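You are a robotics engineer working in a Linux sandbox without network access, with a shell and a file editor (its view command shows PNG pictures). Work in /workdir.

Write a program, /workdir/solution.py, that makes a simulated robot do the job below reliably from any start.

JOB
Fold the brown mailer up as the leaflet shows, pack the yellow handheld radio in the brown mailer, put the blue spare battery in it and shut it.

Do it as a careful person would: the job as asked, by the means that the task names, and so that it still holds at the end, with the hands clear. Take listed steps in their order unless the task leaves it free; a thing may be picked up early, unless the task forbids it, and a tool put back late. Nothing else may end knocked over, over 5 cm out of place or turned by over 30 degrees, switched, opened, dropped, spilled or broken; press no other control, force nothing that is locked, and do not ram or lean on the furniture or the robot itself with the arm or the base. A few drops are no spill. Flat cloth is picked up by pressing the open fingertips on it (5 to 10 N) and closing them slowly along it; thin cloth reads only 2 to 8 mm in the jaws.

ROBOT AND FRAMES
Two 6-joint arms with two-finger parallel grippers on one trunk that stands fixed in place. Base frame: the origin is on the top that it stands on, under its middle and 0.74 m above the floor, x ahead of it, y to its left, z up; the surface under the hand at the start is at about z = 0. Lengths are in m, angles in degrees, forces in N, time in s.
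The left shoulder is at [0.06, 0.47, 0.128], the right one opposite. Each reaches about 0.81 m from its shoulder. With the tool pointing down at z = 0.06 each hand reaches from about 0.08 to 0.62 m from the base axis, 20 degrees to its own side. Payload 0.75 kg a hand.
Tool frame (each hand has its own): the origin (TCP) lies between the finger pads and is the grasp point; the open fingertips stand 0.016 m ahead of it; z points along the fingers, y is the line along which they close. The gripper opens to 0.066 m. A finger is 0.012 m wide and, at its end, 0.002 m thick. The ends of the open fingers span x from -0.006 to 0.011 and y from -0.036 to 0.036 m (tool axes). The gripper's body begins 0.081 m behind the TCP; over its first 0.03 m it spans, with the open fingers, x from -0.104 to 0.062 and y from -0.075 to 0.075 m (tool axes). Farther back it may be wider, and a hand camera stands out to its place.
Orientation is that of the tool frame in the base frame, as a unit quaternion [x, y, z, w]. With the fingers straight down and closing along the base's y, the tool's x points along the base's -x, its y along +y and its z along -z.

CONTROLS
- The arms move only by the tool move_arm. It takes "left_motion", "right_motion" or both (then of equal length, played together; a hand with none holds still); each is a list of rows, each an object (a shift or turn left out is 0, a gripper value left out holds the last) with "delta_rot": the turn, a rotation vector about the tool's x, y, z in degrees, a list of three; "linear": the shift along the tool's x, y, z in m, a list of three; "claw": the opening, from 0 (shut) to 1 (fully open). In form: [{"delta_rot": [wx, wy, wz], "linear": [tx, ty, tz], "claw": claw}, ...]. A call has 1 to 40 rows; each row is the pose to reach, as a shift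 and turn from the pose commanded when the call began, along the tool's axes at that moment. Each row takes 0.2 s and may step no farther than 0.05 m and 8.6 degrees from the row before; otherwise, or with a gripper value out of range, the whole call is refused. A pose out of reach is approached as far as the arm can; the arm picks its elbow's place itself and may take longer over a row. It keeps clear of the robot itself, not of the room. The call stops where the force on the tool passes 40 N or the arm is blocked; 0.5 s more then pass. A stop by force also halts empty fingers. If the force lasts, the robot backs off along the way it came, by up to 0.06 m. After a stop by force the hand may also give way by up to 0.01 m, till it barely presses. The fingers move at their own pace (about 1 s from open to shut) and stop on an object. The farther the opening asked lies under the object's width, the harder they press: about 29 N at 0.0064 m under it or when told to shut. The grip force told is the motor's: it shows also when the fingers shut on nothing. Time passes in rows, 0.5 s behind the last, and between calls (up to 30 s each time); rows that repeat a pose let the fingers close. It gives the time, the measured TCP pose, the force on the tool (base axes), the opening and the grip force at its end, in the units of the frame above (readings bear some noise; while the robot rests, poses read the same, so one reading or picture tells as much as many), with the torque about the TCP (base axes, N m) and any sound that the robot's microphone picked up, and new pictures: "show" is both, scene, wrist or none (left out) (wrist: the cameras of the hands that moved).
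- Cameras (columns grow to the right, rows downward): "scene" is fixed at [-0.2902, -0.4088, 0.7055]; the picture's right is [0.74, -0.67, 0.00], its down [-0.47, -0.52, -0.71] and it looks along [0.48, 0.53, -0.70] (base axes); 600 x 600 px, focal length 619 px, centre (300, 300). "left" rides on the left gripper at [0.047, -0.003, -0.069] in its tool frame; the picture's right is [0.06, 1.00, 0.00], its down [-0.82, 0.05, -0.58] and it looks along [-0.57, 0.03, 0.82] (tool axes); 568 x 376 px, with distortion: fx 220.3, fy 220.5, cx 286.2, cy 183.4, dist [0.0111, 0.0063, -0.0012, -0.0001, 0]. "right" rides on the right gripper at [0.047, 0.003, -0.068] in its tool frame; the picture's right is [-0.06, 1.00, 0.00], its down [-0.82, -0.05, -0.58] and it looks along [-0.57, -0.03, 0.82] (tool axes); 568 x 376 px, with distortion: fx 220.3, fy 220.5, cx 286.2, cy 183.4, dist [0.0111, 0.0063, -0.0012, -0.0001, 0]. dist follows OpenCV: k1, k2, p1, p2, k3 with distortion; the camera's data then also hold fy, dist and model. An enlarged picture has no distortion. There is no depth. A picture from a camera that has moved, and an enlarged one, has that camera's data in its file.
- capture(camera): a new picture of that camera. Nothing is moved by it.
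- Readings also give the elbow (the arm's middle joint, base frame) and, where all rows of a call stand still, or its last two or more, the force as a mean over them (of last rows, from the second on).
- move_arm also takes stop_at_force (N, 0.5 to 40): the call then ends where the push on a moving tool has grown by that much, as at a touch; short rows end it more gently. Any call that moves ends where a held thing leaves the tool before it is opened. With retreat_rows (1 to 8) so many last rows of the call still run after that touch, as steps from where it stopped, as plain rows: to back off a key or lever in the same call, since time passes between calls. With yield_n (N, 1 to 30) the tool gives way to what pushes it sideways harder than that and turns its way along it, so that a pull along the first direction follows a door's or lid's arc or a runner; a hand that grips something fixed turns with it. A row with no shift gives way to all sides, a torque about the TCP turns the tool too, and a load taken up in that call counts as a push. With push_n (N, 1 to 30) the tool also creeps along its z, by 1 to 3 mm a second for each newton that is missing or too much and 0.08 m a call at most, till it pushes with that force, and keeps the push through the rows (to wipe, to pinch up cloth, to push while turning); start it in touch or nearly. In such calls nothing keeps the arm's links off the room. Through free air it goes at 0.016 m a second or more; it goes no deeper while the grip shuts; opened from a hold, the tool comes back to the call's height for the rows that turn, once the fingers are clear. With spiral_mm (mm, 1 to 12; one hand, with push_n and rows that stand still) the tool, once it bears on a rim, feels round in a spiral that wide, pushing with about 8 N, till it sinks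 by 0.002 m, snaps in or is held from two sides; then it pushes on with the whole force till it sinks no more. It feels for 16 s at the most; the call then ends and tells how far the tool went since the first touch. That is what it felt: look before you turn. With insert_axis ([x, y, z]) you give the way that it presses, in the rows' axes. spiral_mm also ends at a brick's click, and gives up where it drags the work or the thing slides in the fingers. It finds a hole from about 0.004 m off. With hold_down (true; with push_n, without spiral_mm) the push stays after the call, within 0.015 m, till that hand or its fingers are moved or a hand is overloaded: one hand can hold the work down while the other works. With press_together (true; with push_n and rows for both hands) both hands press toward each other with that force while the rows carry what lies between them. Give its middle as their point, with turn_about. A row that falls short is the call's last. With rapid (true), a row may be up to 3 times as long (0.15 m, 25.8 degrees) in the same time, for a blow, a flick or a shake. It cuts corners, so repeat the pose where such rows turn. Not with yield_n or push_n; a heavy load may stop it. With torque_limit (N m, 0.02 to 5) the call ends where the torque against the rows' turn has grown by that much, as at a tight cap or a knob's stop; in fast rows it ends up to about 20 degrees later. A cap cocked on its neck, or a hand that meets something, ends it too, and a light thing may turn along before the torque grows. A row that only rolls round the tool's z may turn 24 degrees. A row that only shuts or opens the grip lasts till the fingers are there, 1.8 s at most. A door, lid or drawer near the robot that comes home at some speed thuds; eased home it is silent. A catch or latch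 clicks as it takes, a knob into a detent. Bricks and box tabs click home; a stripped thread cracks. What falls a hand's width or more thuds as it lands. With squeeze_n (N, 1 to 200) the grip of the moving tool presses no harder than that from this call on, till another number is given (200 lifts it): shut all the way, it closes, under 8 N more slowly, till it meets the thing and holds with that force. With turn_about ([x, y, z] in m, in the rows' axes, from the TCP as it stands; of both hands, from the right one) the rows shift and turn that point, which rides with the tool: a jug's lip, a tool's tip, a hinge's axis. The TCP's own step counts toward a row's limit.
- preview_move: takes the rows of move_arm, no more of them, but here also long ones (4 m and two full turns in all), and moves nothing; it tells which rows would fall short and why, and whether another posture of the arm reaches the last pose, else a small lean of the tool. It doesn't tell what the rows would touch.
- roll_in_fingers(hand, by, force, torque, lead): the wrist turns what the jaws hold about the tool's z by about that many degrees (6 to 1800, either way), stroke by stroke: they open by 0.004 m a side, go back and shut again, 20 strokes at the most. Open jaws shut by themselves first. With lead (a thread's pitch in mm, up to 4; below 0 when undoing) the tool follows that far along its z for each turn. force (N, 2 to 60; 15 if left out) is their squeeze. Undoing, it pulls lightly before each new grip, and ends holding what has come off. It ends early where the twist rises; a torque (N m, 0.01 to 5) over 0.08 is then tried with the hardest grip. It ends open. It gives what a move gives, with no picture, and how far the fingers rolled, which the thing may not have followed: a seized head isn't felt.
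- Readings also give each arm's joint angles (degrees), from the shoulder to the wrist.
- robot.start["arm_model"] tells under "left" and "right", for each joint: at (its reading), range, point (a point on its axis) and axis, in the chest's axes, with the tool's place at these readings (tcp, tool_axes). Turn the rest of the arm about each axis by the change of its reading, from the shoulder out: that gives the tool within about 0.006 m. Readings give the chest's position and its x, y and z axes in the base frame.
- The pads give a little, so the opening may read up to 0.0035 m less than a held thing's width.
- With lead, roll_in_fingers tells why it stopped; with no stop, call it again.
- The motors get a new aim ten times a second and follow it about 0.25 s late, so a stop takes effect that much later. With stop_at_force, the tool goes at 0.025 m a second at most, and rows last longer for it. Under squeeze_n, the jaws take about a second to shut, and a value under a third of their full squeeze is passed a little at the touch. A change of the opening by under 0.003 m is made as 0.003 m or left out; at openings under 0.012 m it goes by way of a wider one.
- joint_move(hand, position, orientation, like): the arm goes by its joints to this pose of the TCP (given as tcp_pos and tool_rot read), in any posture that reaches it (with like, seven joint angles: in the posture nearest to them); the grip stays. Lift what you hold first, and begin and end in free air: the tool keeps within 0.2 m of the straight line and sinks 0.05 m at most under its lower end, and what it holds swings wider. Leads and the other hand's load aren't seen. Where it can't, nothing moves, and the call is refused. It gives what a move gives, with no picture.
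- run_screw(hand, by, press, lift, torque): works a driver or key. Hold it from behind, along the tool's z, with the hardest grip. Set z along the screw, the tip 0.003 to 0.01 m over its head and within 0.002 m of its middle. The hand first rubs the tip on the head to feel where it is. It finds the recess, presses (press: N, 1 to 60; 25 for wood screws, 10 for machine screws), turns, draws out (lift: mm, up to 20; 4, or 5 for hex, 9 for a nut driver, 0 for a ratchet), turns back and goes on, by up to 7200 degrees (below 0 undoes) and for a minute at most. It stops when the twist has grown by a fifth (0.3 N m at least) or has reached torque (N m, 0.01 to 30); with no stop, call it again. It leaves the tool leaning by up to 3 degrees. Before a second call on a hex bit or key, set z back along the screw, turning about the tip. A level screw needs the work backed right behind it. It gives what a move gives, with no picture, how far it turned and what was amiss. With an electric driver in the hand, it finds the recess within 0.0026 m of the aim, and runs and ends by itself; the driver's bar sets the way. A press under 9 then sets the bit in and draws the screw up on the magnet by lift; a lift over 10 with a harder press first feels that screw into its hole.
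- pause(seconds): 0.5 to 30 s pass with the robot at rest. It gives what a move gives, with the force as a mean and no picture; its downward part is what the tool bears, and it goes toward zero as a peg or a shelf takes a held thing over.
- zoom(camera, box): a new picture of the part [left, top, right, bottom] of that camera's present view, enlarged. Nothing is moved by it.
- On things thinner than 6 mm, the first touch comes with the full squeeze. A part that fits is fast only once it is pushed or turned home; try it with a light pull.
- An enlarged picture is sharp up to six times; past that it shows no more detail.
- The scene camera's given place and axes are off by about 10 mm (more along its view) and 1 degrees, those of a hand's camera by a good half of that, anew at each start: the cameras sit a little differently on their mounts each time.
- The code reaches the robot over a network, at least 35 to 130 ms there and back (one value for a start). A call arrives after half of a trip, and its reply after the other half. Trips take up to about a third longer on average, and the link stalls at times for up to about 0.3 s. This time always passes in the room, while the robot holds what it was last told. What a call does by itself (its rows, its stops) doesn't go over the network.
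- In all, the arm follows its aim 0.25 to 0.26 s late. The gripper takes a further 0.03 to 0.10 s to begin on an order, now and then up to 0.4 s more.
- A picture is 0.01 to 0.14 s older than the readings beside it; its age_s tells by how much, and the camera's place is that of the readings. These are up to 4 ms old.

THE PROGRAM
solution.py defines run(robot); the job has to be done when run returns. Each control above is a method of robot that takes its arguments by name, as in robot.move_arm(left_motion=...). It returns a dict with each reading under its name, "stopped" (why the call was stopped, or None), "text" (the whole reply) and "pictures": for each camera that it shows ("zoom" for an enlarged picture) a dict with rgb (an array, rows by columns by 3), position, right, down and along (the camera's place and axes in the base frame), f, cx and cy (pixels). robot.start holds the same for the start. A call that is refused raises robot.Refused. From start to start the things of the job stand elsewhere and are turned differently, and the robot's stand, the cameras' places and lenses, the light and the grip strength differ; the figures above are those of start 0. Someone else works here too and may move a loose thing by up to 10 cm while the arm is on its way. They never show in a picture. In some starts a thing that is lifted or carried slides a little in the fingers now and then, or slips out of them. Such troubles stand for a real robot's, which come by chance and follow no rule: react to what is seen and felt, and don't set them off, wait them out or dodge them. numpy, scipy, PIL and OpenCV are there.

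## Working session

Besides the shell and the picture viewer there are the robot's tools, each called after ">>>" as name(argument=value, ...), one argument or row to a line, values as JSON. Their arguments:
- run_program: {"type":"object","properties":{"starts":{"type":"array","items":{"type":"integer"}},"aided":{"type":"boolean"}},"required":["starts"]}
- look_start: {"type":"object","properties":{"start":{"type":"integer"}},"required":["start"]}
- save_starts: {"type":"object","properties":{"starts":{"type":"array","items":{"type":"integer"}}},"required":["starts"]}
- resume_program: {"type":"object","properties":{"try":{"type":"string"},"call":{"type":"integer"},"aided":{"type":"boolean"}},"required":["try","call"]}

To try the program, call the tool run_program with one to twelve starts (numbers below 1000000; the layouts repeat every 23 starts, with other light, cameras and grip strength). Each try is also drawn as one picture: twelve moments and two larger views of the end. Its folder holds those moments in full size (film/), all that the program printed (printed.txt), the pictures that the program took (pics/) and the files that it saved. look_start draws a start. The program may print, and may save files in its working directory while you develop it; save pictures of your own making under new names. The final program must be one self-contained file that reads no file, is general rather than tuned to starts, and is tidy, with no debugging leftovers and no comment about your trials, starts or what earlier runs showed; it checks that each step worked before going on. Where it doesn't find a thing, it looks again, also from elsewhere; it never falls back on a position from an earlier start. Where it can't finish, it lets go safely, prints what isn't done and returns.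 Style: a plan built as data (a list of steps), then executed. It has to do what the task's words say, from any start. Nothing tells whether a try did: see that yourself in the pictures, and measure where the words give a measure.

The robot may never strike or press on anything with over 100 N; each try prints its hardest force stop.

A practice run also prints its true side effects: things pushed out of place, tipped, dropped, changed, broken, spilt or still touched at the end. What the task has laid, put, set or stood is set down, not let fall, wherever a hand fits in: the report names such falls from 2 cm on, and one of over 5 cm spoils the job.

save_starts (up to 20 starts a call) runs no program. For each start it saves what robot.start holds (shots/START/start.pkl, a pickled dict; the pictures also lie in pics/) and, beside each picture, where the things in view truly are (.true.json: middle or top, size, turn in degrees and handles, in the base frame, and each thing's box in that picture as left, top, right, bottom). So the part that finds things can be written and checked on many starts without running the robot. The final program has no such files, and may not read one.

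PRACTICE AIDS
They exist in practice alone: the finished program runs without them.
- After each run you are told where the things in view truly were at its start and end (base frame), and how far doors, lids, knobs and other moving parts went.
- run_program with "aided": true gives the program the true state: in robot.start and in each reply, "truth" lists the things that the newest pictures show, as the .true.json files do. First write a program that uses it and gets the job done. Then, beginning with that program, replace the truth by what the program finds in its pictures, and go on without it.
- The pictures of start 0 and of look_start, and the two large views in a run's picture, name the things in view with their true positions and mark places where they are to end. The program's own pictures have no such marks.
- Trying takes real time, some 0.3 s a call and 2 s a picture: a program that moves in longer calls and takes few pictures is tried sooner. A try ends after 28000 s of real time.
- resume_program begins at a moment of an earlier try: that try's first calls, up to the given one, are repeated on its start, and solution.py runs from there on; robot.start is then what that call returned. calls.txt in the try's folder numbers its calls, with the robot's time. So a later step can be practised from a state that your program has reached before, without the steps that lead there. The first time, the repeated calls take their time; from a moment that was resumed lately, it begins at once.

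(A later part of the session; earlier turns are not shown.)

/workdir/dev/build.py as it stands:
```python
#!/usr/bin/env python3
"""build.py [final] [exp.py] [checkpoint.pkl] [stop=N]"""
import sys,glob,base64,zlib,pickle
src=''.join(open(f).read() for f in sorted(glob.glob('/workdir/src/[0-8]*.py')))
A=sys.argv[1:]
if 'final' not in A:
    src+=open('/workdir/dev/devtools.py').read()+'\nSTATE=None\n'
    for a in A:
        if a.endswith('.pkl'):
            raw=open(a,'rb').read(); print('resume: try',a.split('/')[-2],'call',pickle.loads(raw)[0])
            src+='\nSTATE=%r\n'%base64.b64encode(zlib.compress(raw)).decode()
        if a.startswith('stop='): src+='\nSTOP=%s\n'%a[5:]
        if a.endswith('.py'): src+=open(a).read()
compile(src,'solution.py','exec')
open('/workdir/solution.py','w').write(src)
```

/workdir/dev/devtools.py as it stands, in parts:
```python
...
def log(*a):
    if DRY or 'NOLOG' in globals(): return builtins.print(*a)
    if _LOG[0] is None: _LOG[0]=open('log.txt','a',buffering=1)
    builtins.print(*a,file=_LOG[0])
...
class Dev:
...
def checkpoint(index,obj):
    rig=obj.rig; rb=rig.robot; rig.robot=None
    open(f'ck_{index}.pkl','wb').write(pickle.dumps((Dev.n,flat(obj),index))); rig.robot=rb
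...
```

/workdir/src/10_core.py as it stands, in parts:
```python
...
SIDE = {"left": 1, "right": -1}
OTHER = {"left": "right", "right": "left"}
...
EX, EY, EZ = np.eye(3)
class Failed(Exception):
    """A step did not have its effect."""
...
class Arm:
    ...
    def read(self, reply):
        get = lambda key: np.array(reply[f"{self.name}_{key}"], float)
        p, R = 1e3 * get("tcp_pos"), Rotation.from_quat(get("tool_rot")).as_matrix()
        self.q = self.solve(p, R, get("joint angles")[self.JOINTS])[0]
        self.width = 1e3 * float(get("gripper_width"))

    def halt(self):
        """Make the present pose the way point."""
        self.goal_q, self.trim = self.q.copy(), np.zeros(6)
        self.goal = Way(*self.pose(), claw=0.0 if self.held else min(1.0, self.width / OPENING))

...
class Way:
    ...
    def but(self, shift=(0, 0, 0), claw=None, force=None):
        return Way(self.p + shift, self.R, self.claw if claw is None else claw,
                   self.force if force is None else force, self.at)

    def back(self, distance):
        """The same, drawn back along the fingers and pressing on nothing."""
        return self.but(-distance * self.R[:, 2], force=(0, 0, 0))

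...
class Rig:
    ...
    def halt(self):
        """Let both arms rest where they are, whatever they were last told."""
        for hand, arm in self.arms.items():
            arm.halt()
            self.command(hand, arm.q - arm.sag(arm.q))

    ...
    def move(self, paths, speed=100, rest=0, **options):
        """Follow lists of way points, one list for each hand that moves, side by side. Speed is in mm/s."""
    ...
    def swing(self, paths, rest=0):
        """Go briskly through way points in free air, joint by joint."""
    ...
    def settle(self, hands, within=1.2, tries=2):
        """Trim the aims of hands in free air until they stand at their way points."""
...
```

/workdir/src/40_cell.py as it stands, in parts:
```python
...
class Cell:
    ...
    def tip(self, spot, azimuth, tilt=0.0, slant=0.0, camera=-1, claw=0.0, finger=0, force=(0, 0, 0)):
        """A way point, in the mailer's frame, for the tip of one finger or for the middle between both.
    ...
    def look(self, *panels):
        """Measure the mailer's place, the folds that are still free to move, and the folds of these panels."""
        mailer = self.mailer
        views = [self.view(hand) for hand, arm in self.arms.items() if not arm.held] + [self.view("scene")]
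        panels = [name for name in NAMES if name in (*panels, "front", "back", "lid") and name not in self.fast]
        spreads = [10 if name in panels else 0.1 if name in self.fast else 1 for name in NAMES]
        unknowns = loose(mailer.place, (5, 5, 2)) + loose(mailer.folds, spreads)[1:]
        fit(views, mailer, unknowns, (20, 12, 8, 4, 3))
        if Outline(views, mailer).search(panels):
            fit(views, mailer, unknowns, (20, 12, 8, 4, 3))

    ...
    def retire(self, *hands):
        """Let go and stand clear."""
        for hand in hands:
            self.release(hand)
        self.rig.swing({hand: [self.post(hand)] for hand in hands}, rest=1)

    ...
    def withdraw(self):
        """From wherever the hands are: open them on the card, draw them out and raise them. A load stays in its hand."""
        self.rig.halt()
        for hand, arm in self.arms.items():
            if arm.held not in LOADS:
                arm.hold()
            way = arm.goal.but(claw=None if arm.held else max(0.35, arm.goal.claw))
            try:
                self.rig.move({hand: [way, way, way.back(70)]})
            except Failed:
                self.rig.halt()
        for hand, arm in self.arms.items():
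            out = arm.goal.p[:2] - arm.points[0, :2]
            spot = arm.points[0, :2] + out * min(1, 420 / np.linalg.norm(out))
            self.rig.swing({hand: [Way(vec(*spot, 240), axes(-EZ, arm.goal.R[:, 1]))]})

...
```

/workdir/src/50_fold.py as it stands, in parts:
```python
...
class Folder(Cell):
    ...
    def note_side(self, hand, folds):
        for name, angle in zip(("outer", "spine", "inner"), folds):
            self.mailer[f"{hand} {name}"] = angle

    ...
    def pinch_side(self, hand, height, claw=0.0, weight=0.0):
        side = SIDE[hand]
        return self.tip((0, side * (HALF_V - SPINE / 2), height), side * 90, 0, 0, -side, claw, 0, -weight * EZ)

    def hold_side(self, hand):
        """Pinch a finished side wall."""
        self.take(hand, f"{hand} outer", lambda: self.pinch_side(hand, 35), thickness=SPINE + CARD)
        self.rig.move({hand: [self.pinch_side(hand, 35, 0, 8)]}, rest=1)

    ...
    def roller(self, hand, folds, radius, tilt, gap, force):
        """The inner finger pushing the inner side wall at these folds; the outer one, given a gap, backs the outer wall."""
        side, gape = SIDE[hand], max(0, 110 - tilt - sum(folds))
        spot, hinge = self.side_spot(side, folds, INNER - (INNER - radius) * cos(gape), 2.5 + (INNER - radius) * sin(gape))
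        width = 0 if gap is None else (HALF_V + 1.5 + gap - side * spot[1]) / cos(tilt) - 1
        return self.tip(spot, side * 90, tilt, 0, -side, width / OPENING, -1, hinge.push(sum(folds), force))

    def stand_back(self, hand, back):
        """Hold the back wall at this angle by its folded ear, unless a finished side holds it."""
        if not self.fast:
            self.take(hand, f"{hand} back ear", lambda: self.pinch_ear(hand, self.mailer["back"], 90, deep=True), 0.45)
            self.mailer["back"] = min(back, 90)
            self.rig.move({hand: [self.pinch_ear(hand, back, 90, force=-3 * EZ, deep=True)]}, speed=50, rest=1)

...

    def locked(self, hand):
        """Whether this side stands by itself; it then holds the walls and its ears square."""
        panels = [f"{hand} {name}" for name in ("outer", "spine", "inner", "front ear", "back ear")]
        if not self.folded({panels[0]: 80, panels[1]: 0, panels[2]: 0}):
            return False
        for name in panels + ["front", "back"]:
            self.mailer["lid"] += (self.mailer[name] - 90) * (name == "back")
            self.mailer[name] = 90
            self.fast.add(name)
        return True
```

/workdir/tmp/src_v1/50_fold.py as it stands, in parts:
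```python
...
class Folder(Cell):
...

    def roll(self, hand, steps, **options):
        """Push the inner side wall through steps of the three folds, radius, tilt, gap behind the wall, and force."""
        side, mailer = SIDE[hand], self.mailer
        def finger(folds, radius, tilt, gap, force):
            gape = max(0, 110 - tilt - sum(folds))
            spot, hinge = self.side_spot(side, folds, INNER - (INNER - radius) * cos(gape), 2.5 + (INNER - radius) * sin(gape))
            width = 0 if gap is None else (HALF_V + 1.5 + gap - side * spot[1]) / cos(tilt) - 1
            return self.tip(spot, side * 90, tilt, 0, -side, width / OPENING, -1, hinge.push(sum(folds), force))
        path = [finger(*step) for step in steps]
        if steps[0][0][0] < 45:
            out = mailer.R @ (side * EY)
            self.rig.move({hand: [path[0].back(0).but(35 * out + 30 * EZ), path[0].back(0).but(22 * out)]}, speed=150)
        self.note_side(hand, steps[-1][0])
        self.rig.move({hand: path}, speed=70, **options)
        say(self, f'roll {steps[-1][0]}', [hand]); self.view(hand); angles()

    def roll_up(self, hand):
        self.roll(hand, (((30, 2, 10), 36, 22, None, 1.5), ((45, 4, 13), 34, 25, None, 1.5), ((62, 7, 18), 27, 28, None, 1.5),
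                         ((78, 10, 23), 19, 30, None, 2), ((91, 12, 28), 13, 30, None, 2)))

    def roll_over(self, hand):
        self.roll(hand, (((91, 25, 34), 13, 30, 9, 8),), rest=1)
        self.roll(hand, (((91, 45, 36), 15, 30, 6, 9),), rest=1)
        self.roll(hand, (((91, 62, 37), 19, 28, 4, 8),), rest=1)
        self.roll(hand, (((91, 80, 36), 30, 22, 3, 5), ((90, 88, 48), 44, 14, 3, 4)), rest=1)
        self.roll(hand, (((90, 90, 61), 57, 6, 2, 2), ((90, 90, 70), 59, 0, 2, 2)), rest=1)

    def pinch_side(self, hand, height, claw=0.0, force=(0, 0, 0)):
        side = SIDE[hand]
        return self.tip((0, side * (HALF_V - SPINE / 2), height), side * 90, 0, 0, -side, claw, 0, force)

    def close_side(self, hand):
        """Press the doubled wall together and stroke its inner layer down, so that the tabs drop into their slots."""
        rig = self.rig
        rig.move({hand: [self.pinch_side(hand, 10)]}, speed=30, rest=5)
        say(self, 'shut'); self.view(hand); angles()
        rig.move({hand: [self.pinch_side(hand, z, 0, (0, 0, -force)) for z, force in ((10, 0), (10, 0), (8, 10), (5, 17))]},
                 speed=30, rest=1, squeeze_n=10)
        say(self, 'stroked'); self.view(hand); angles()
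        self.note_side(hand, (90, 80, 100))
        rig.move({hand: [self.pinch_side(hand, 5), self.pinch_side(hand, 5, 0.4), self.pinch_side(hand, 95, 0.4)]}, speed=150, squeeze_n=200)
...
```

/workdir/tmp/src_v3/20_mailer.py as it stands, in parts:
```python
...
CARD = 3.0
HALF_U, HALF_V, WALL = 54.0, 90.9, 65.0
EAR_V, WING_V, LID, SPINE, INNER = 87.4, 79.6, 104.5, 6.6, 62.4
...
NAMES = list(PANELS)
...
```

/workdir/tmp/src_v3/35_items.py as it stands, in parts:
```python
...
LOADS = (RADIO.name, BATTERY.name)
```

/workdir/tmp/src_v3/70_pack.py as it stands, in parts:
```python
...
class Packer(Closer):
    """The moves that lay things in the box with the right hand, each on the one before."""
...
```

```bash
cd /workdir && cat > dev/e40.py <<'E'

def roll_side(self, hand):
    rig, other, out = self.rig, OTHER[hand], self.mailer.R @ (SIDE[hand] * EY)
    if self.fast:
        self.hold_side(other)
    self.stand_back(other, 80)
    path = [self.roller(hand, *step) for step in (
        ((30, 2, 10), 36, 22, None, 1.5), ((45, 4, 13), 34, 25, None, 1.5), ((62, 7, 18), 27, 28, None, 1.5),
        ((78, 10, 23), 19, 30, None, 2), ((91, 12, 28), 13, 30, None, 2))]
    rig.move({hand: [path[0].back(0).but(35 * out + 30 * EZ), path[0].back(0).but(22 * out)]}, speed=150)
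    self.note_side(hand, (91, 12, 28))
    rig.move({hand: path}, speed=70)
    self.stand_back(other, 91)
    for steps in ([((91, 25, 34), 13, 30, 9, 8)], [((91, 45, 36), 15, 30, 6, 9)], [((91, 62, 37), 19, 28, 4, 8)],
                  [((91, 80, 36), 30, 22, 3, 5), ((90, 88, 48), 44, 14, 3, 4)],
                  [((90, 90, 61), 57, 6, 2, 2), ((90, 90, 70), 59, 0, 2, 2)]):
        self.note_side(hand, steps[-1][0])
        rig.move({hand: [self.roller(hand, *step) for step in steps]}, speed=70, rest=1)
    rig.move({hand: [self.pinch_side(hand, 18)]}, speed=30, rest=5)
    checkpoint(100,self)
    c0=rig.clicks
    for squeeze,weight in ((7,14),(10,19),(14,25),(18,30)):
        rig.move({hand: [self.pinch_side(hand, z, 0, w) for z, w in ((18, 0), (18, 0), (14, weight*.6), (6, weight))]}, speed=30, rest=1, squeeze_n=squeeze)
        log('   grip',Dev.reply[hand+'_finger_force'],Dev.reply[hand+'_gripper_width'],{k[-10:]:round(t['now'],1) for k,t in Dev.T.items() if k.startswith(hand) and 'now' in t})
        if rig.clicks>=c0+2: break
        rig.move({hand: [self.pinch_side(hand, z, c, 0) for z, c in ((6, 0), (6, 0.2), (18, 0.2))]}, speed=30, rest=1)
    raise SystemExit
Packer.roll_side=roll_side
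E
python3 dev/build.py dev/e40.py runs/052_start3/ck_10.pkl
```

```text
resume: try 052_start3 call 200
```

>>> resume_program(
  try="052_start3",
  call=200,
  aided=true,
)

```text
start 3: the program ran to its end; ended at 360 s after 17 calls; force stops 0; side effects: parcel is still touched; parcel left back ear is still touched; parcel right side is still touched; parcel right inner is still touched; picture: runs/054_start3/film.png
truly, at the start (base frame, m): brown mailer middle [0.157, 0.154, 0.002], turned -70.0 degrees; yellow handheld radio middle [0.177, -0.247, 0.021], turned -83.0 degrees; brown mailer inside top [0.161, 0.156, 0.003], turned -70.0 degrees; blue spare battery middle [0.076, -0.25, 0.019], turned -90.0 degrees; mailer leaflet middle [0.549, 0.151, 0.133], turned -81.0 degrees; brown mailer right lid wing middle [0.354, 0.116, 0.002], turned to 0.0 degrees (shut 90.0, open 0.0); brown mailer tuck flap middle [0.395, 0.241, 0.002], turned to -0.0 degrees (shut 90.0, open 0.0); brown mailer lid middle [0.319, 0.213, 0.002], turned to -0.0 degrees (shut 90.0, open 0.0); brown mailer right inner wall middle [0.224, -0.029, 0.002], turned to 0.0 degrees (shut 90.0, open 0.0); brown mailer right wall top middle [0.212, 0.005, 0.002], turned to 0.0 degrees (shut 90.0, open 0.0); brown mailer right back ear middle [0.275, 0.079, 0.002], turned to 0.0 degrees (shut 90.0, open 0.0); brown mailer back wall middle [0.239, 0.184, 0.002], turned to -0.0 degrees (shut 90.0, open 0.0); brown mailer right outer wall middle [0.2, 0.038, 0.002], turned to -0.0 degrees (shut 90.0, open 0.0); brown mailer left lid wing middle [0.283, 0.31, 0.002], turned to 0.0 degrees (shut 90.0, open 0.0); brown mailer right front ear middle [0.115, 0.021,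 0.002], turned to -0.0 degrees (shut 90.0, open 0.0); black job board middle [0.121, -0.247, 0.012], turned -86.0 degrees
truly, at the end (base frame, m): brown mailer middle [0.207, 0.142, 0.002], turned -104.0 degrees; yellow handheld radio middle [0.177, -0.247, 0.021], turned -83.0 degrees; brown mailer inside top [0.211, 0.141, 0.003], turned -104.0 degrees; blue spare battery middle [0.076, -0.25, 0.019], turned -90.0 degrees; brown mailer left back ear middle [0.256, 0.219, 0.032], turned to 92.2 degrees (shut 90.0, open 0.0); brown mailer right back ear middle [0.215, 0.05, 0.032], turned to 89.5 degrees (shut 90.0, open 0.0); brown mailer right outer wall middle [0.186, 0.053, 0.034], turned to 89.7 degrees (shut 90.0, open 0.0); brown mailer right inner wall middle [0.187, 0.06, 0.036], turned to 100.1 degrees (shut 90.0, open 0.0); brown mailer right wall top middle [0.187, 0.057, 0.067], turned to 80.2 degrees (shut 90.0, open 0.0); brown mailer right front ear middle [0.155, 0.064, 0.034], turned to 89.5 degrees (shut 90.0, open 0.0); brown mailer left outer wall middle [0.236, 0.262, 0.002], turned to 0.6 degrees (shut 90.0, open 0.0); brown mailer left front ear middle [0.196, 0.236, 0.034], turned to 85.5 degrees (shut 90.0, open 0.0); brown mailer left wall top middle [0.245, 0.297, 0.002], turned to -0.0 degrees (shut 90.0, open 0.0); brown mailer back wall middle [0.259, 0.129, 0.034], turned to 91.1 degrees (shut 90.0, open 0.0); brown mailer left lid wing middle [0.321, 0.221, 0.101], turned to 0.3 degrees (shut 90.0, open 0.0); brown mailer right lid wing middle [0.273, 0.019, 0.101], turned to 0.3 degrees (shut 90.0, open 0.0)
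truly, parts that move: brown mailer right lid wing turns from 90 (shut) to 0 (open) degrees: 0 at the start, 0 to 0.4 on the way, 0.3 at the end; brown mailer tuck flap turns from 90 (shut) to 0 (open) degrees: -0 at the start, -0 to 9.4 on the way, 0.7 at the end; brown mailer lid turns from 90 (shut) to 0 (open) degrees: -0 at the start, -95.6 to 87.8 on the way, -49.9 at the end; brown mailer right inner wall turns from 90 (shut) to 0 (open) degrees: 0 at the start, 0 to 109.9 on the way, 100.1 at the end; brown mailer right wall top turns from 90 (shut) to 0 (open) degrees: 0 at the start, 0 to 88.5 on the way, 80.2 at the end; brown mailer right back ear turns from 90 (shut) to 0 (open) degrees: 0 at the start, -6.4 to 149.3 on the way, 89.5 at the end; brown mailer back wall turns from 90 (shut) to 0 (open) degrees: -0 at the start, -0.1 to 139 on the way, 91.1 at the end; brown mailer right outer wall turns from 90 (shut) to 0 (open) degrees: -0 at the start, -0 to 90.4 on the way, 89.7 at the end
```

```bash
cd /workdir && cut -c1-250 runs/054_start3/log.txt
```

```text
== 10 roll the right side over and lock it call 200 t 0 > 
201 take<stand_back~ l[47,87,133]e[-1,0,-1]F[-4,3,-1]w30 > back=69 bat[76,-250,19,-90,0] mai[218,139,2,-11,0] Lbe=86 Lfe=86 lid=-50 Rbe=86 Rfe=96 Rinner=17 Router=28 rad[177,-247,21,-83,0]
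204 LOOK take<stand_back [218. 138. -11.]->[218. 138. -11.] front=80 back=69 lid=-48 Lbe=79 109:189/198:253/391:532 OUTLINE+1307 > 
205 take<stand_back l[43,88,82]e[1,1,-2]F[1,0,1]w30 > 
206 take<stand_back l[37,89,32]e[2,2,-2]F[0,1,3]w2 > mai[219,141,2,-10,0] front=82 Lbe=90
207 stand_back<roll_side l[29,88,28]e[0,1,-2]F[4,-3,0]w2 > back=80 mai[217,140,2,-10,0]
208 roll_side<lock_side r[0,-222,52]e[0,0,1]F[1,1,2]w0 > 
209 roll_side<lock_side r[-1,-81,84]e[-1,1,0]F[0,-7,0]w0 > mai[211,147,2,-15,0] Lbe=94 Rbe=90 Rinner=21 Router=90 Rtop=4
210 stand_back<roll_side l[25,89,24]e[2,2,-1]F[3,0,2]w2 > back=91 mai[211,149,2,-15,0]
211 roll_side<lock_side r[-3,-75,82]e[-3,2,0]F[0,2,7]w27 > Lbe=96 Rinner=33 Rtop=13
212 roll_side<lock_side r[-3,-69,73]e[-3,1,-3]F[0,-2,7]w32 > Rtop=61
213 roll_side<lock_side r[-2,-65,66]e[-2,-1,-3]F[-1,-4,8]w35 > Rtop=85
214 roll_side<lock_side r[1,-55,34]e[1,-3,-2]F[-1,-5,1]w43 > mai[209,148,2,-16,0] Rfe=91 Rinner=63 Rtop=88
215 roll_side<lock_side r[1,-61,14]e[1,1,2]F[-1,-6,1]w32 > Lbe=94 Rfe=89 Rinner=76
216 roll_side<lock_side r[2,-86,16]e[2,2,-2]F[2,11,-2]w8 > mai[208,142,2,-14,1] Rinner=110 Rtop=70
   !! 217 ['heard: click, click']
217 roll_side<lock_side r[2,-87,5]e[2,1,-1]F[0,4,16]w9 > Lbe=92 Rinner=100 Rtop=80
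   grip 7.3 0.0094 {'inner wall': 100.1, 't wall top': 80.2, 'outer wall': 89.7, 't back ear': 89.5, ' front ear': 89.5, 't lid wing': 0.3}
```

```bash
cd /workdir && python3 - <<'E'
s=open('dev/e40.py').read()
s=s.replace("[((91, 62, 37), 19, 28, 4, 8)]","[((91, 58, 40), 30, 28, 4, 4)]").replace("[((91, 80, 36), 30, 22, 3, 5), ((90, 88, 48), 44, 14, 3, 4)]","[((91, 62, 55), 40, 22, 3, 3), ((90, 65, 72), 50, 14, 3, 3)]")
open('dev/e41.py','w').write(s)
E
python3 dev/build.py dev/e41.py runs/052_start3/ck_10.pkl
```

```text
resume: try 052_start3 call 200
```

>>> resume_program(
  try="052_start3",
  call=200,
  aided=true,
)

```text
start 3: the program ran to its end; ended at 433 s after 72 calls; force stops 1, the hardest at 41 N; side effects: none; picture: runs/055_start3/film.png
truly, at the start (base frame, m): brown mailer middle [0.157, 0.154, 0.002], turned -70.0 degrees; yellow handheld radio middle [0.177, -0.247, 0.021], turned -83.0 degrees; brown mailer inside top [0.161, 0.156, 0.003], turned -70.0 degrees; blue spare battery middle [0.076, -0.25, 0.019], turned -90.0 degrees; mailer leaflet middle [0.549, 0.151, 0.133], turned -81.0 degrees; brown mailer right lid wing middle [0.354, 0.116, 0.002], turned to 0.0 degrees (shut 90.0, open 0.0); brown mailer tuck flap middle [0.395, 0.241, 0.002], turned to -0.0 degrees (shut 90.0, open 0.0); brown mailer lid middle [0.319, 0.213, 0.002], turned to -0.0 degrees (shut 90.0, open 0.0); brown mailer right inner wall middle [0.224, -0.029, 0.002], turned to 0.0 degrees (shut 90.0, open 0.0); brown mailer right wall top middle [0.212, 0.005, 0.002], turned to 0.0 degrees (shut 90.0, open 0.0); brown mailer right back ear middle [0.275, 0.079, 0.002], turned to 0.0 degrees (shut 90.0, open 0.0); brown mailer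 back wall middle [0.239, 0.184, 0.002], turned to -0.0 degrees (shut 90.0, open 0.0); brown mailer right outer wall middle [0.2, 0.038, 0.002], turned to -0.0 degrees (shut 90.0, open 0.0); brown mailer left lid wing middle [0.283, 0.31, 0.002], turned to 0.0 degrees (shut 90.0, open 0.0); brown mailer right front ear middle [0.115, 0.021, 0.002], turned to -0.0 degrees (shut 90.0, open 0.0); black job board middle [0.121, -0.247, 0.012], turned -86.0 degrees
truly, at the end (base frame, m): brown mailer middle [0.127, 0.051, 0.033], turned -86.0 degrees; yellow handheld radio middle [0.177, -0.247, 0.021], turned -83.0 degrees; brown mailer inside top [0.131, 0.051, 0.032], turned -86.0 degrees; blue spare battery middle [0.076, -0.25, 0.019], turned -90.0 degrees; brown mailer left inner wall middle [0.115, 0.245, 0.037], turned to 1.1 degrees (shut 90.0, open 0.0); brown mailer left lid wing middle [0.266, 0.165, 0.028], turned to 0.2 degrees (shut 90.0, open 0.0); black job board middle [0.121, -0.247, 0.012], turned -86.0 degrees; brown mailer left wall top middle [0.116, 0.21, 0.035], turned to 1.0 degrees (shut 90.0, open 0.0); brown mailer left back ear middle [0.175, 0.144, 0.04], turned to 85.6 degrees (shut 90.0, open 0.0); brown mailer left outer wall middle [0.118, 0.174, 0.034], turned to 1.0 degrees (shut 90.0, open 0.0); brown mailer left front ear middle [0.112, 0.139, 0.083], turned to 85.0 degrees (shut 90.0, open 0.0); brown mailer right inner wall middle [0.176, -0.048, 0.089], turned to 69.5 degrees (shut 90.0, open 0.0); brown mailer lid middle [0.274, 0.062, 0.027], turned to -50.1 degrees (shut 90.0, open 0.0); mailer leaflet middle [0.549, 0.151, 0.133], turned -81.0 degrees; brown mailer right outer wall middle [0.15, -0.059, 0.053], turned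 to 51.1 degrees (shut 90.0, open 0.0); brown mailer tuck flap middle [0.353, 0.068, 0.008], turned to 1.1 degrees (shut 90.0, open 0.0)
truly, parts that move: brown mailer right lid wing turns from 90 (shut) to 0 (open) degrees: 0 at the start, 0 to 0.3 on the way, 0.2 at the end; brown mailer tuck flap turns from 90 (shut) to 0 (open) degrees: -0 at the start, -0 to 1.1 on the way, 1.1 at the end; brown mailer lid turns from 90 (shut) to 0 (open) degrees: -0 at the start, -51.4 to -0 on the way, -50.1 at the end; brown mailer right inner wall turns from 90 (shut) to 0 (open) degrees: 0 at the start, 0 to 116.6 on the way, 69.5 at the end; brown mailer right wall top turns from 90 (shut) to 0 (open) degrees: 0 at the start, 0 to 68 on the way, 37.1 at the end; brown mailer right back ear turns from 90 (shut) to 0 (open) degrees: 0 at the start, 0 to 93.4 on the way, 86.6 at the end; brown mailer back wall turns from 90 (shut) to 0 (open) degrees: -0 at the start, -0 to 92.6 on the way, 72.2 at the end; brown mailer right outer wall turns from 90 (shut) to 0 (open) degrees: -0 at the start, -0 to 90.8 on the way, 51.1 at the end
Trouble with the step 'roll the right side over and lock it': a move was stopped: stopped in row 9 (right hand): the force on the tool passed its limit at 41 N (the readings are from after the stop); the commanded pose is now the measured one.
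Trouble with the step 'roll the right side over and lock it': the left hand cannot reach [387.  80. 118.].
Trouble with the step 'roll the right side over and lock it': the left hand cannot reach [387.  70. 121.].
Trouble with the step 'roll the right side over and lock it': the left hand cannot reach [387.  89. 122.].
LEFT 11
```

```bash
cd /workdir && tail -n +10 runs/055_start3/log.txt | cut -c1-250
```

```text
211 roll_side<lock_side r[-1,-76,81]e[-1,1,0]F[-1,-2,6]w28 > Rinner=34 Rtop=16
212 roll_side<lock_side r[-1,-70,72]e[-1,1,-3]F[1,-4,8]w32 > Rinner=32 Rtop=61
213 roll_side<lock_side r[0,-54,68]e[0,0,0]F[0,-6,6]w47 > mai[213,148,2,-14,0] Rbe=92 Rinner=39 Rtop=65
214 roll_side<lock_side r[0,-51,33]e[0,-2,-1]F[-1,-6,1]w47 > back=91 Rbe=90 Rinner=82 Rtop=67
215 roll_side<lock_side r[0,-62,12]e[0,-1,0]F[-1,-7,0]w32 > mai[212,146,2,-14,0] Rfe=89 Rinner=99 Router=89
216 roll_side<lock_side r[0,-87,15]e[0,0,-3]F[1,10,-2]w8 > mai[210,141,4,-13,1] Rinner=113
217 roll_side<lock_side r[1,-87,5]e[1,0,-1]F[0,3,18]w9 > mai[209,140,2,-12,0] Lbe=91
   grip 6.4 0.0093 {'inner wall': 112.7, 't wall top': 67.2, 'outer wall': 90.1, 't back ear': 89.6, ' front ear': 89.6, 't lid wing': 0.3}
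218 roll_side<lock_side r[0,-87,17]e[0,1,-1]F[0,2,-3]w13 > Rtop=63
219 roll_side<lock_side r[0,-87,11]e[0,1,5]F[0,-2,26]w9 > Rinner=115 Rtop=65
   grip 20.4 0.0086 {'inner wall': 115.1, 't wall top': 64.8, 'outer wall': 90.2, 't back ear': 89.7, ' front ear': 89.8, 't lid wing': 0.3}
220 roll_side<lock_side r[0,-88,17]e[0,0,-1]F[1,2,-3]w14 > Rtop=61
221 roll_side<lock_side r[0,-87,5]e[0,0,-1]F[-1,2,28]w9 > mai[211,140,2,-11,0] Rinner=117 Rtop=63
   grip 19.8 0.009 {'inner wall': 116.6, 't wall top': 63.2, 'outer wall': 90.3, 't back ear': 89.8, ' front ear': 89.8, 't lid wing': 0.3}
222 roll_side<lock_side r[0,-86,17]e[0,1,-1]F[0,2,-3]w14 > Rinner=115 Rtop=61
   !! 223 ['stopped in row 9 (right hand): the force on the tool passed its limit at 41 N (the readings are from after the stop); the commanded pose is now the me']
223 roll_side<lock_side r[0,-87,5]e[0,1,-1]F[-1,2,2]w8 > Rinner=112 Rtop=68
## Trouble with the step 'roll the right side over and lock it': a move was stopped: stopped in row 9 (right hand): the force on the tool passed its limit at 41 N (the readings are from after the stop); the commanded pose is now the measured one.
226 withdraw<recover l[7,87,90]e[1,1,-3]F[1,0,-3]w23 > Lbe=86
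227 withdraw<recover r[0,-89,71]e[0,-2,-3]F[0,0,-3]w23 > back=81 mai[200,132,58,-7,41] Louter=4 Ltop=2 Rtop=56
228 withdraw<recover~ l[4,87,223]e[3,1,-1]F[-4,2,-2]w23 > 
229 withdraw<recover~ r[-7,-205,226]e[1,3,2]F[1,5,1]w23 > mai[164,18,202,-3,45] front=80 Louter=1
230 recover~ l[-22,95,236]e[2,0,1]F[2,-2,2]w66 r[18,-123,235]e[0,1,0]F[-2,-6,-3]w66 > back=72 mai[127,51,33,4,36] Rbe=87 Rfe=87 Rinner=70 Router=51 Rtop=37
233 LOOK recover [218. 138. -11.]->[219.  10. -31.] front=0 back=10 lid=-73 37:323/14:247/51:384 OUTLINE+157455 > 
234 retire<recover~ l[-75,129,168]e[2,0,-2]F[-4,2,-2]w66 r[76,-128,171]e[-1,1,1]F[0,5,1]w66 > 
237 LOOK locked [219.  10. -31.]->[220.  52. -21.] front=13 back=31 lid=-102 Router=53 Rtop=0 Rinner=31 29:401/52:292/39:466 OUTLINE+30823 > 
237 take<stand_back~ l[-39,99,168]e[2,0,-2]F[-4,3,-2]w66 > 
## Trouble with the step 'roll the right side over and lock it': the left hand cannot reach [387.  80. 118.].
240 withdraw<recover l[-45,111,237]e[-1,-2,0]F[-1,-1,-2]w66 > 
241 withdraw<recover r[72,-191,238]e[-1,2,-1]F[-1,-1,-1]w66 > 
242 withdraw<recover~ l[-45,116,224]e[0,0,0]F[-3,4,-3]w66 > 
243 withdraw<recover~ r[73,-195,223]e[-2,0,-1]F[0,-4,-2]w66 > 
244 recover~ l[-41,87,235]e[0,-2,0]F[3,-3,2]w66 r[31,-92,235]e[0,1,0]F[0,-5,-1]w66 > 
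247 LOOK recover [220.  52. -21.]->[223.  41. -27.] front=-1 back=27 lid=-107 48:389/50:356/65:503 OUTLINE+4592 > 
248 retire<recover~ l[-69,131,170]e[0,-2,0]F[2,-2,1]w66 r[68,-132,169]e[0,1,-1]F[-1,4,1]w66 > 
251 LOOK locked [223.  41. -27.]->[222.  50. -25.] front=4 back=32 lid=-114 Router=33 Rtop=6 Rinner=40 61:470/20:311/76:499 OUTLINE+4456 > 
251 take<stand_back~ l[-59,126,170]e[0,-2,0]F[2,-2,1]w66 > 
## Trouble with the step 'roll the right side over and lock it': the left hand cannot reach [387.  70. 121.].
254 withdraw<recover l[-65,139,239]e[0,0,1]F[-1,0,-2]w66 > 
255 withdraw<recover r[73,-156,237]e[0,1,-1]F[-1,1,-2]w66 > 
256 withdraw<recover~ l[-67,141,226]e[-1,-1,2]F[-3,3,-3]w66 > 
257 withdraw<recover~ r[74,-159,224]e[0,1,0]F[0,-3,-4]w66 > 
258 recover~ l[-45,88,235]e[0,2,0]F[4,-3,2]w66 r[36,-89,237]e[0,2,2]F[0,-2,0]w66 > 
261 LOOK recover [222.  50. -25.]->[225.  44. -25.] front=-2 back=28 lid=-113 56:385/49:360/87:519 > 
262 retire<recover~ l[-61,136,170]e[2,0,0]F[2,-1,0]w66 r[64,-135,170]e[2,1,0]F[0,4,2]w66 > 
265 LOOK locked [225.  44. -25.]->[225.  60. -22.] front=-0 back=33 lid=-116 Router=43 Rtop=-1 Rinner=41 64:473/42:396/63:499 OUTLINE+11370 > 
265 take<stand_back~ l[-47,124,170]e[2,0,0]F[2,-1,0]w66 > 
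## Trouble with the step 'roll the right side over and lock it': the left hand cannot reach [387.  89. 122.].
== end call 265 t 422.3 back=72 bat[76,-250,19,-90,0] mai[127,51,33,4,36] front=79 Lbe=86 Lfe=85 Linner=1 Louter=1 Ltop=1 lid=-50 Rbe=87 Rfe=87 Rinner=70 Router=51 Rtop=37 rad[177,-247,21,-83,0]
268 withdraw<finish l[-53,139,237]e[1,1,-1]F[-1,-1,-2]w66 > 
269 withdraw<finish r[71,-168,240]e[2,-1,2]F[0,1,-2]w66 > 
270 withdraw<finish~ l[-55,140,225]e[-1,-1,1]F[-3,3,-2]w66 > 
271 withdraw<finish~ r[71,-170,225]e[1,0,1]F[-1,-5,-2]w66 > 
272 finish~ l[-74,314,205]e[3,0,1]F[4,-1,3]w66 r[207,-389,203]e[2,3,-1]F[1,2,1]w66 > 
## LEFT 11
```

```bash
cd /workdir && python3 - <<'E'
def sub(f,a,b,n=1):
    s=open(f).read(); assert s.count(a)>=1,(f,a); open(f,'w').write(s.replace(a,b,n))
f='src/50_fold.py'
s=open(f).read(); a=s.index('    def roll_side(self, hand):'); b=s.index('    def locked(self, hand):')
s=s[:a]+'''    def roll(self, hand, steps, **options):
        self.note_side(hand, steps[-1][0])
        self.rig.move({hand: [self.roller(hand, *step) for step in steps]}, **{"speed": 70, "rest": 1, **options})

    def stand_side(self, hand):
        """Stand the outer wall up outside the ears and square the back wall."""
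        other, out = OTHER[hand], self.mailer.R @ (SIDE[hand] * EY)
        if self.fast:
            self.hold_side(other)
        self.stand_back(other, 80)
        steps = (((30, 2, 10), 36, 22, None, 1.5), ((45, 4, 13), 34, 25, None, 1.5), ((62, 7, 18), 27, 28, None, 1.5),
                 ((78, 10, 23), 19, 30, None, 2), ((91, 12, 28), 13, 30, None, 2))
        first = self.roller(hand, *steps[0]).back(0)
        self.rig.move({hand: [first.but(35 * out + 30 * EZ), first.but(22 * out)]}, speed=150)
        self.roll(hand, steps, rest=0)
        self.stand_back(other, 91)
        self.look()
        self.roll(hand, [((91, 25, 34), 13, 30, 9, 8)])

    def roll_side(self, hand, force):
        """Crease the spine well, roll the inner wall over the ears, and stroke it down so that its tabs find their slots."""
        rig = self.rig
        self.roll(hand, [((91, 45, 36), 13, 30, 6, force - 2)])
        self.roll(hand, [((91, 65, 36), 12, 28, 4, force - 1)])
        self.roll(hand, [((91, 88, 34), 11, 24, 3, force)], rest=12)
        self.roll(hand, [((91, 92, 42), 28, 20, 3, 5), ((90, 88, 50), 44, 14, 3, 4), ((90, 90, 61), 57, 6, 2, 2),
                         ((90, 90, 70), 59, 0, 2, 2)])
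        rig.move({hand: [self.pinch_side(hand, 18)]}, speed=30, rest=5)
        if self.arms[hand].width > SPINE + CARD + 3:
            raise Failed(f"the {hand} inner wall is not down")
        self.note_side(hand, (90, 85, 95))
        rig.move({hand: [self.pinch_side(hand, z, 0, weight) for z, weight in ((18, 0), (18, 0), (14, 8), (6, 14))]},
                 speed=30, rest=1, squeeze_n=7)
        rig.move({hand: [self.pinch_side(hand, 6), self.pinch_side(hand, 6, 0.4)]}, squeeze_n=200)

    def lock_side(self, hand):
        """Roll a side over till a tab is heard to catch, then press on top of the doubled wall."""
        side, rig = SIDE[hand], self.rig
        top = lambda z, weight=0: self.tip((0, side * (HALF_V - 5), z), 180, 0, 0, -side, 0.8, 0, -weight * EZ)
        clicks = rig.clicks
        self.stand_side(hand)
        for force in (11, 14, 17):
            self.roll_side(hand, force)
            if rig.clicks > clicks:
                break
            self.roll(hand, [((90, 80, 70), 55, 5, 2, 0), ((90, 60, 62), 44, 16, 2, 0), ((91, 42, 55), 25, 28, 2, 0),
                             ((91, 38, 45), 13, 30, 3, 0)])
        rig.move({hand: [self.pinch_side(hand, 95, self.arms[hand].goal.claw)]}, speed=150)
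        self.retire(OTHER[hand])
        rig.swing({hand: [top(95), top(78)]})
        rig.settle([hand])
        for weight in (16, 22):
            rig.move({hand: [top(69), top(69, weight)]}, speed=40, rest=4)
            if rig.clicks >= clicks + 2:
                break
        rig.move({hand: [top(69), top(95)]}, speed=150)
        self.retire(hand)

'''+s[b:]
open(f,'w').write(s)
f='src/40_cell.py'
sub(f,'''        self.rig.halt()
        for hand, arm in self.arms.items():
            if arm.held not in LOADS:
''','''        self.rig.halt()
        for hand, arm in sorted(self.arms.items(), key=lambda entry: bool(entry[1].held)):
            if arm.held not in LOADS:
''')
sub(f,'''        panels = [name for name in NAMES if name in (*panels, "front", "back", "lid") and name not in self.fast]
''','''        known = self.fast | {arm.held for arm in self.arms.values()}
        panels = [name for name in NAMES if name in (*panels, "front", "back", "lid") and name not in known]
''')
E
cat > dev/e42.py <<'E'

_rs=Packer.roll_side
def roll_side(self, hand, force):
    if force>11: return _rs(self,hand,force)
    rig=self.rig
    for steps in ([((91, 45, 36), 15, 30, 6, 9)], [((91, 58, 40), 30, 28, 4, 4)],[((91, 62, 55), 40, 22, 3, 3), ((90, 65, 72), 50, 14, 3, 3)],[((90, 90, 61), 57, 6, 2, 2), ((90, 90, 70), 59, 0, 2, 2)]): self.roll(hand,steps)
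    rig.move({hand: [self.pinch_side(hand, 18)]}, speed=30, rest=5)
    rig.move({hand: [self.pinch_side(hand, z, 0, weight) for z, weight in ((18, 0), (18, 0), (14, 8), (6, 14))]},speed=30, rest=1, squeeze_n=7)
    rig.move({hand: [self.pinch_side(hand, 6), self.pinch_side(hand, 6, 0.4)]}, squeeze_n=200)
Packer.roll_side=roll_side
ATTEMPTS=1
E
python3 dev/build.py dev/e42.py runs/052_start3/ck_10.pkl stop=11
```

```text
resume: try 052_start3 call 200
```

>>> resume_program(
  try="052_start3",
  call=200,
  aided=true,
)

```text
start 3: the program ran to its end; ended at 415 s after 50 calls; force stops 0; side effects: none; picture: runs/056_start3/film.png
truly, at the start (base frame, m): brown mailer middle [0.157, 0.154, 0.002], turned -70.0 degrees; yellow handheld radio middle [0.177, -0.247, 0.021], turned -83.0 degrees; brown mailer inside top [0.161, 0.156, 0.003], turned -70.0 degrees; blue spare battery middle [0.076, -0.25, 0.019], turned -90.0 degrees; mailer leaflet middle [0.549, 0.151, 0.133], turned -81.0 degrees; brown mailer right lid wing middle [0.354, 0.116, 0.002], turned to 0.0 degrees (shut 90.0, open 0.0); brown mailer tuck flap middle [0.395, 0.241, 0.002], turned to -0.0 degrees (shut 90.0, open 0.0); brown mailer lid middle [0.319, 0.213, 0.002], turned to -0.0 degrees (shut 90.0, open 0.0); brown mailer right inner wall middle [0.224, -0.029, 0.002], turned to 0.0 degrees (shut 90.0, open 0.0); brown mailer right wall top middle [0.212, 0.005, 0.002], turned to 0.0 degrees (shut 90.0, open 0.0); brown mailer right back ear middle [0.275, 0.079, 0.002], turned to 0.0 degrees (shut 90.0, open 0.0); brown mailer back wall middle [0.239, 0.184, 0.002], turned to -0.0 degrees (shut 90.0, open 0.0); brown mailer right outer wall middle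 [0.2, 0.038, 0.002], turned to -0.0 degrees (shut 90.0, open 0.0); brown mailer left lid wing middle [0.283, 0.31, 0.002], turned to 0.0 degrees (shut 90.0, open 0.0); brown mailer right front ear middle [0.115, 0.021, 0.002], turned to -0.0 degrees (shut 90.0, open 0.0); black job board middle [0.121, -0.247, 0.012], turned -86.0 degrees
truly, at the end (base frame, m): brown mailer middle [0.214, 0.141, 0.002], turned -100.0 degrees; yellow handheld radio middle [0.177, -0.247, 0.021], turned -83.0 degrees; brown mailer inside top [0.218, 0.141, 0.003], turned -100.0 degrees; blue spare battery middle [0.076, -0.25, 0.019], turned -90.0 degrees; brown mailer right inner wall middle [0.196, 0.039, 0.07], turned to 70.9 degrees (shut 90.0, open 0.0); brown mailer right wall top middle [0.191, 0.01, 0.054], turned to 37.8 degrees (shut 90.0, open 0.0); brown mailer right lid wing middle [0.315, 0.019, 0.084], turned to 0.3 degrees (shut 90.0, open 0.0); brown mailer left front ear middle [0.195, 0.235, 0.036], turned to 85.5 degrees (shut 90.0, open 0.0); brown mailer right back ear middle [0.238, 0.047, 0.038], turned to 86.7 degrees (shut 90.0, open 0.0); brown mailer right outer wall middle [0.194, 0.031, 0.026], turned to 49.2 degrees (shut 90.0, open 0.0); brown mailer left back ear middle [0.269, 0.222, 0.038], turned to 86.3 degrees (shut 90.0, open 0.0); brown mailer right front ear middle [0.165, 0.061, 0.036], turned to 89.1 degrees (shut 90.0, open 0.0); brown mailer left wall top middle [0.241, 0.298, 0.002], turned to 0.2 degrees (shut 90.0, open 0.0); brown mailer left lid wing middle [0.351, 0.222, 0.084], turned to 0.2 degrees (shut 90.0, open 0.0); brown mailer left outer wall middle [0.235, 0.263, 0.002], turned to 0.7 degrees (shut 90.0, open 0.0); brown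 mailer left inner wall middle [0.247, 0.333, 0.003], turned to 0.0 degrees (shut 90.0, open 0.0)
truly, parts that move: brown mailer right lid wing turns from 90 (shut) to 0 (open) degrees: 0 at the start, 0 to 0.3 on the way, 0.3 at the end; brown mailer tuck flap turns from 90 (shut) to 0 (open) degrees: -0 at the start, -0 to -0 on the way, -0 at the end; brown mailer lid turns from 90 (shut) to 0 (open) degrees: -0 at the start, -50.3 to -0 on the way, -50.3 at the end; brown mailer right inner wall turns from 90 (shut) to 0 (open) degrees: 0 at the start, 0 to 119.8 on the way, 70.9 at the end; brown mailer right wall top turns from 90 (shut) to 0 (open) degrees: 0 at the start, 0 to 71.6 on the way, 37.8 at the end; brown mailer right back ear turns from 90 (shut) to 0 (open) degrees: 0 at the start, 0 to 95.4 on the way, 86.7 at the end; brown mailer back wall turns from 90 (shut) to 0 (open) degrees: -0 at the start, -0 to 92.5 on the way, 73.2 at the end; brown mailer right outer wall turns from 90 (shut) to 0 (open) degrees: -0 at the start, -0 to 91 on the way, 49.2 at the end
Trouble with the step 'roll the right side over and lock it': it is not seen to have worked.
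LEFT 11
```

```bash
cd /workdir && tail -n +6 runs/056_start3/log.txt | cut -c1-200
```

```text
207 stand_back<stand_side l[29,88,29]e[0,1,-1]F[4,-3,-1]w2 > back=81 mai[217,140,2,-10,0]
208 stand_side<lock_side r[-1,-222,52]e[-1,0,1]F[1,0,1]w0 > 
209 roll<stand_side r[-1,-80,86]e[-1,1,1]F[0,-6,3]w0 > mai[216,142,2,-10,0] Rbe=95 Rinner=25 Router=91 Rtop=8
210 stand_back<stand_side l[25,89,24]e[1,2,-1]F[3,-1,4]w2 > back=92 Rbe=93
212 LOOK stand_side<lock_side [218. 138. -11.]->[215. 140. -10.] front=79 back=91 lid=-43 42:140/274:474 > 
213 roll<stand_side r[0,-73,81]e[0,3,0]F[1,3,8]w28 > Rinner=40 Rtop=27
214 roll<roll_side r[0,-71,72]e[0,-1,-4]F[1,-7,9]w32 > Rbe=90 Rinner=35 Router=89 Rtop=61
215 roll<roll_side r[0,-55,65]e[0,-1,-3]F[-1,-6,4]w47 > Rinner=41 Rtop=66
216 roll<roll_side r[0,-50,33]e[0,-1,-2]F[0,-4,2]w47 > Rinner=75 Rtop=68
217 roll<roll_side r[1,-62,12]e[1,0,0]F[-1,-6,0]w30 > Rfe=91 Rinner=92 Rtop=72
218 roll_side<lock_side r[-1,-88,14]e[-1,0,-4]F[1,9,-2]w8 > mai[214,141,3,-11,1] Rinner=112 Rtop=68
219 roll_side<lock_side r[-1,-88,12]e[-1,0,6]F[0,-2,25]w8 > 
220 roll_side<lock_side r[-1,-89,5]e[-1,-1,-1]F[0,2,8]w25 > Rinner=109 Rtop=64
221 roll<lock_side r[-2,-74,63]e[-2,-2,-12]F[2,9,-6]w25 > mai[213,133,10,-9,5] Lbe=87 Louter=5 Rfe=89 Rinner=105 Rtop=51
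222 roll<roll_side r[-2,-76,63]e[-2,-3,-12]F[-1,-1,4]w29 > mai[213,137,2,-9,0] Louter=1 Rinner=82 Router=83 Rtop=44
223 roll<roll_side r[-2,-78,49]e[-2,-6,-20]F[-1,-2,2]w27 > Rinner=104 Router=88 Rtop=52
224 roll<roll_side r[-1,-80,44]e[-1,-8,-19]F[-1,-2,2]w24 > Rinner=107 Rtop=61
225 roll<roll_side r[1,-63,11]e[1,-1,-1]F[0,-7,0]w32 > mai[215,141,2,-10,0] Lbe=90 Rinner=103 Rtop=58
226 roll_side<roll_side r[-1,-87,13]e[-1,1,-5]F[2,9,-2]w8 > Rinner=118 Router=90 Rtop=62
227 roll_side<roll_side r[-1,-87,10]e[-1,0,4]F[1,-1,21]w8 > 
228 roll_side<roll_side r[-1,-90,5]e[-1,-3,-1]F[0,-8,6]w26 > mai[214,143,2,-10,0] Rinner=114
229 roll<lock_side r[-2,-73,74]e[-2,0,-2]F[1,5,-2]w25 > mai[213,141,4,-10,1] Rinner=74 Router=86 Rtop=40
230 roll<roll_side r[-2,-76,67]e[-2,-3,-9]F[0,0,9]w29 > mai[214,141,2,-10,0] Rinner=79 Router=81
231 roll<roll_side r[-2,-72,65]e[-2,-1,-5]F[-2,-2,14]w28 > Rfe=98 Rinner=90 Router=86 Rtop=33
232 roll<roll_side r[-1,-81,43]e[-1,-9,-20]F[-1,2,5]w25 > mai[212,136,2,-9,0] Lbe=87 Rfe=89 Rinner=108 Router=89 Rtop=59
233 roll<roll_side r[1,-63,10]e[1,-1,-2]F[-1,-6,0]w33 > mai[214,141,2,-10,0] Lbe=89 Rinner=105 Rtop=56
234 roll_side<roll_side r[0,-86,13]e[0,1,-5]F[1,10,-4]w8 > Rinner=120 Rtop=60
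235 roll_side<roll_side r[-1,-88,5]e[-1,0,-1]F[0,0,18]w9 > 
236 roll_side<roll_side r[-1,-87,5]e[-1,0,-1]F[0,-2,5]w26 > Rinner=112
237 roll<lock_side r[-2,-73,74]e[-2,0,-1]F[0,6,-2]w25 > mai[214,141,4,-10,1] Rinner=74 Router=86 Rtop=39
238 lock_side r[0,-87,94]e[0,0,-1]F[-1,-8,-1]w24 > mai[214,141,2,-10,0] Rbe=88 Rinner=71 Router=51
239 release<retire l[9,86,105]e[0,1,-3]F[0,2,-3]w23 > back=73 Lbe=86
240 retire<lock_side~ l[-27,147,171]e[-1,-1,1]F[2,-2,0]w66 > 
241 lock_side~ r[0,-87,75]e[0,-1,-3]F[1,1,1]w52 > Rinner=76
244 lock_side r[-1,-83,74]e[-1,3,5]F[0,0,18]w52 > Rbe=91
245 lock_side r[-1,-81,73]e[-1,5,4]F[0,6,29]w52 > Rbe=95 Rinner=78
246 lock_side r[-1,-85,95]e[-1,1,0]F[1,-1,-3]w52 > Rbe=87 Rinner=71 Router=49
247 retire<lock_side~ r[30,-163,169]e[1,-1,-1]F[1,6,2]w65 > 
250 LOOK locked [215. 140. -10.]->[212. 139. -10.] front=81 back=72 lid=-50 Router=49 Rtop=49 Rinner=58 214:361/251:387/361:502 OUTLINE+6385 > 
## Trouble with the step 'roll the right side over and lock it': it is not seen to have worked.
== end call 250 t 414.5 back=73 bat[76,-250,19,-90,0] mai[214,141,2,-10,0] front=82 Lbe=86 Lfe=86 Louter=1 lid=-50 Rbe=87 Rfe=89 Rinner=71 Router=49 Rtop=38 rad[177,-247,21,-83,0]
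## LEFT 11
```

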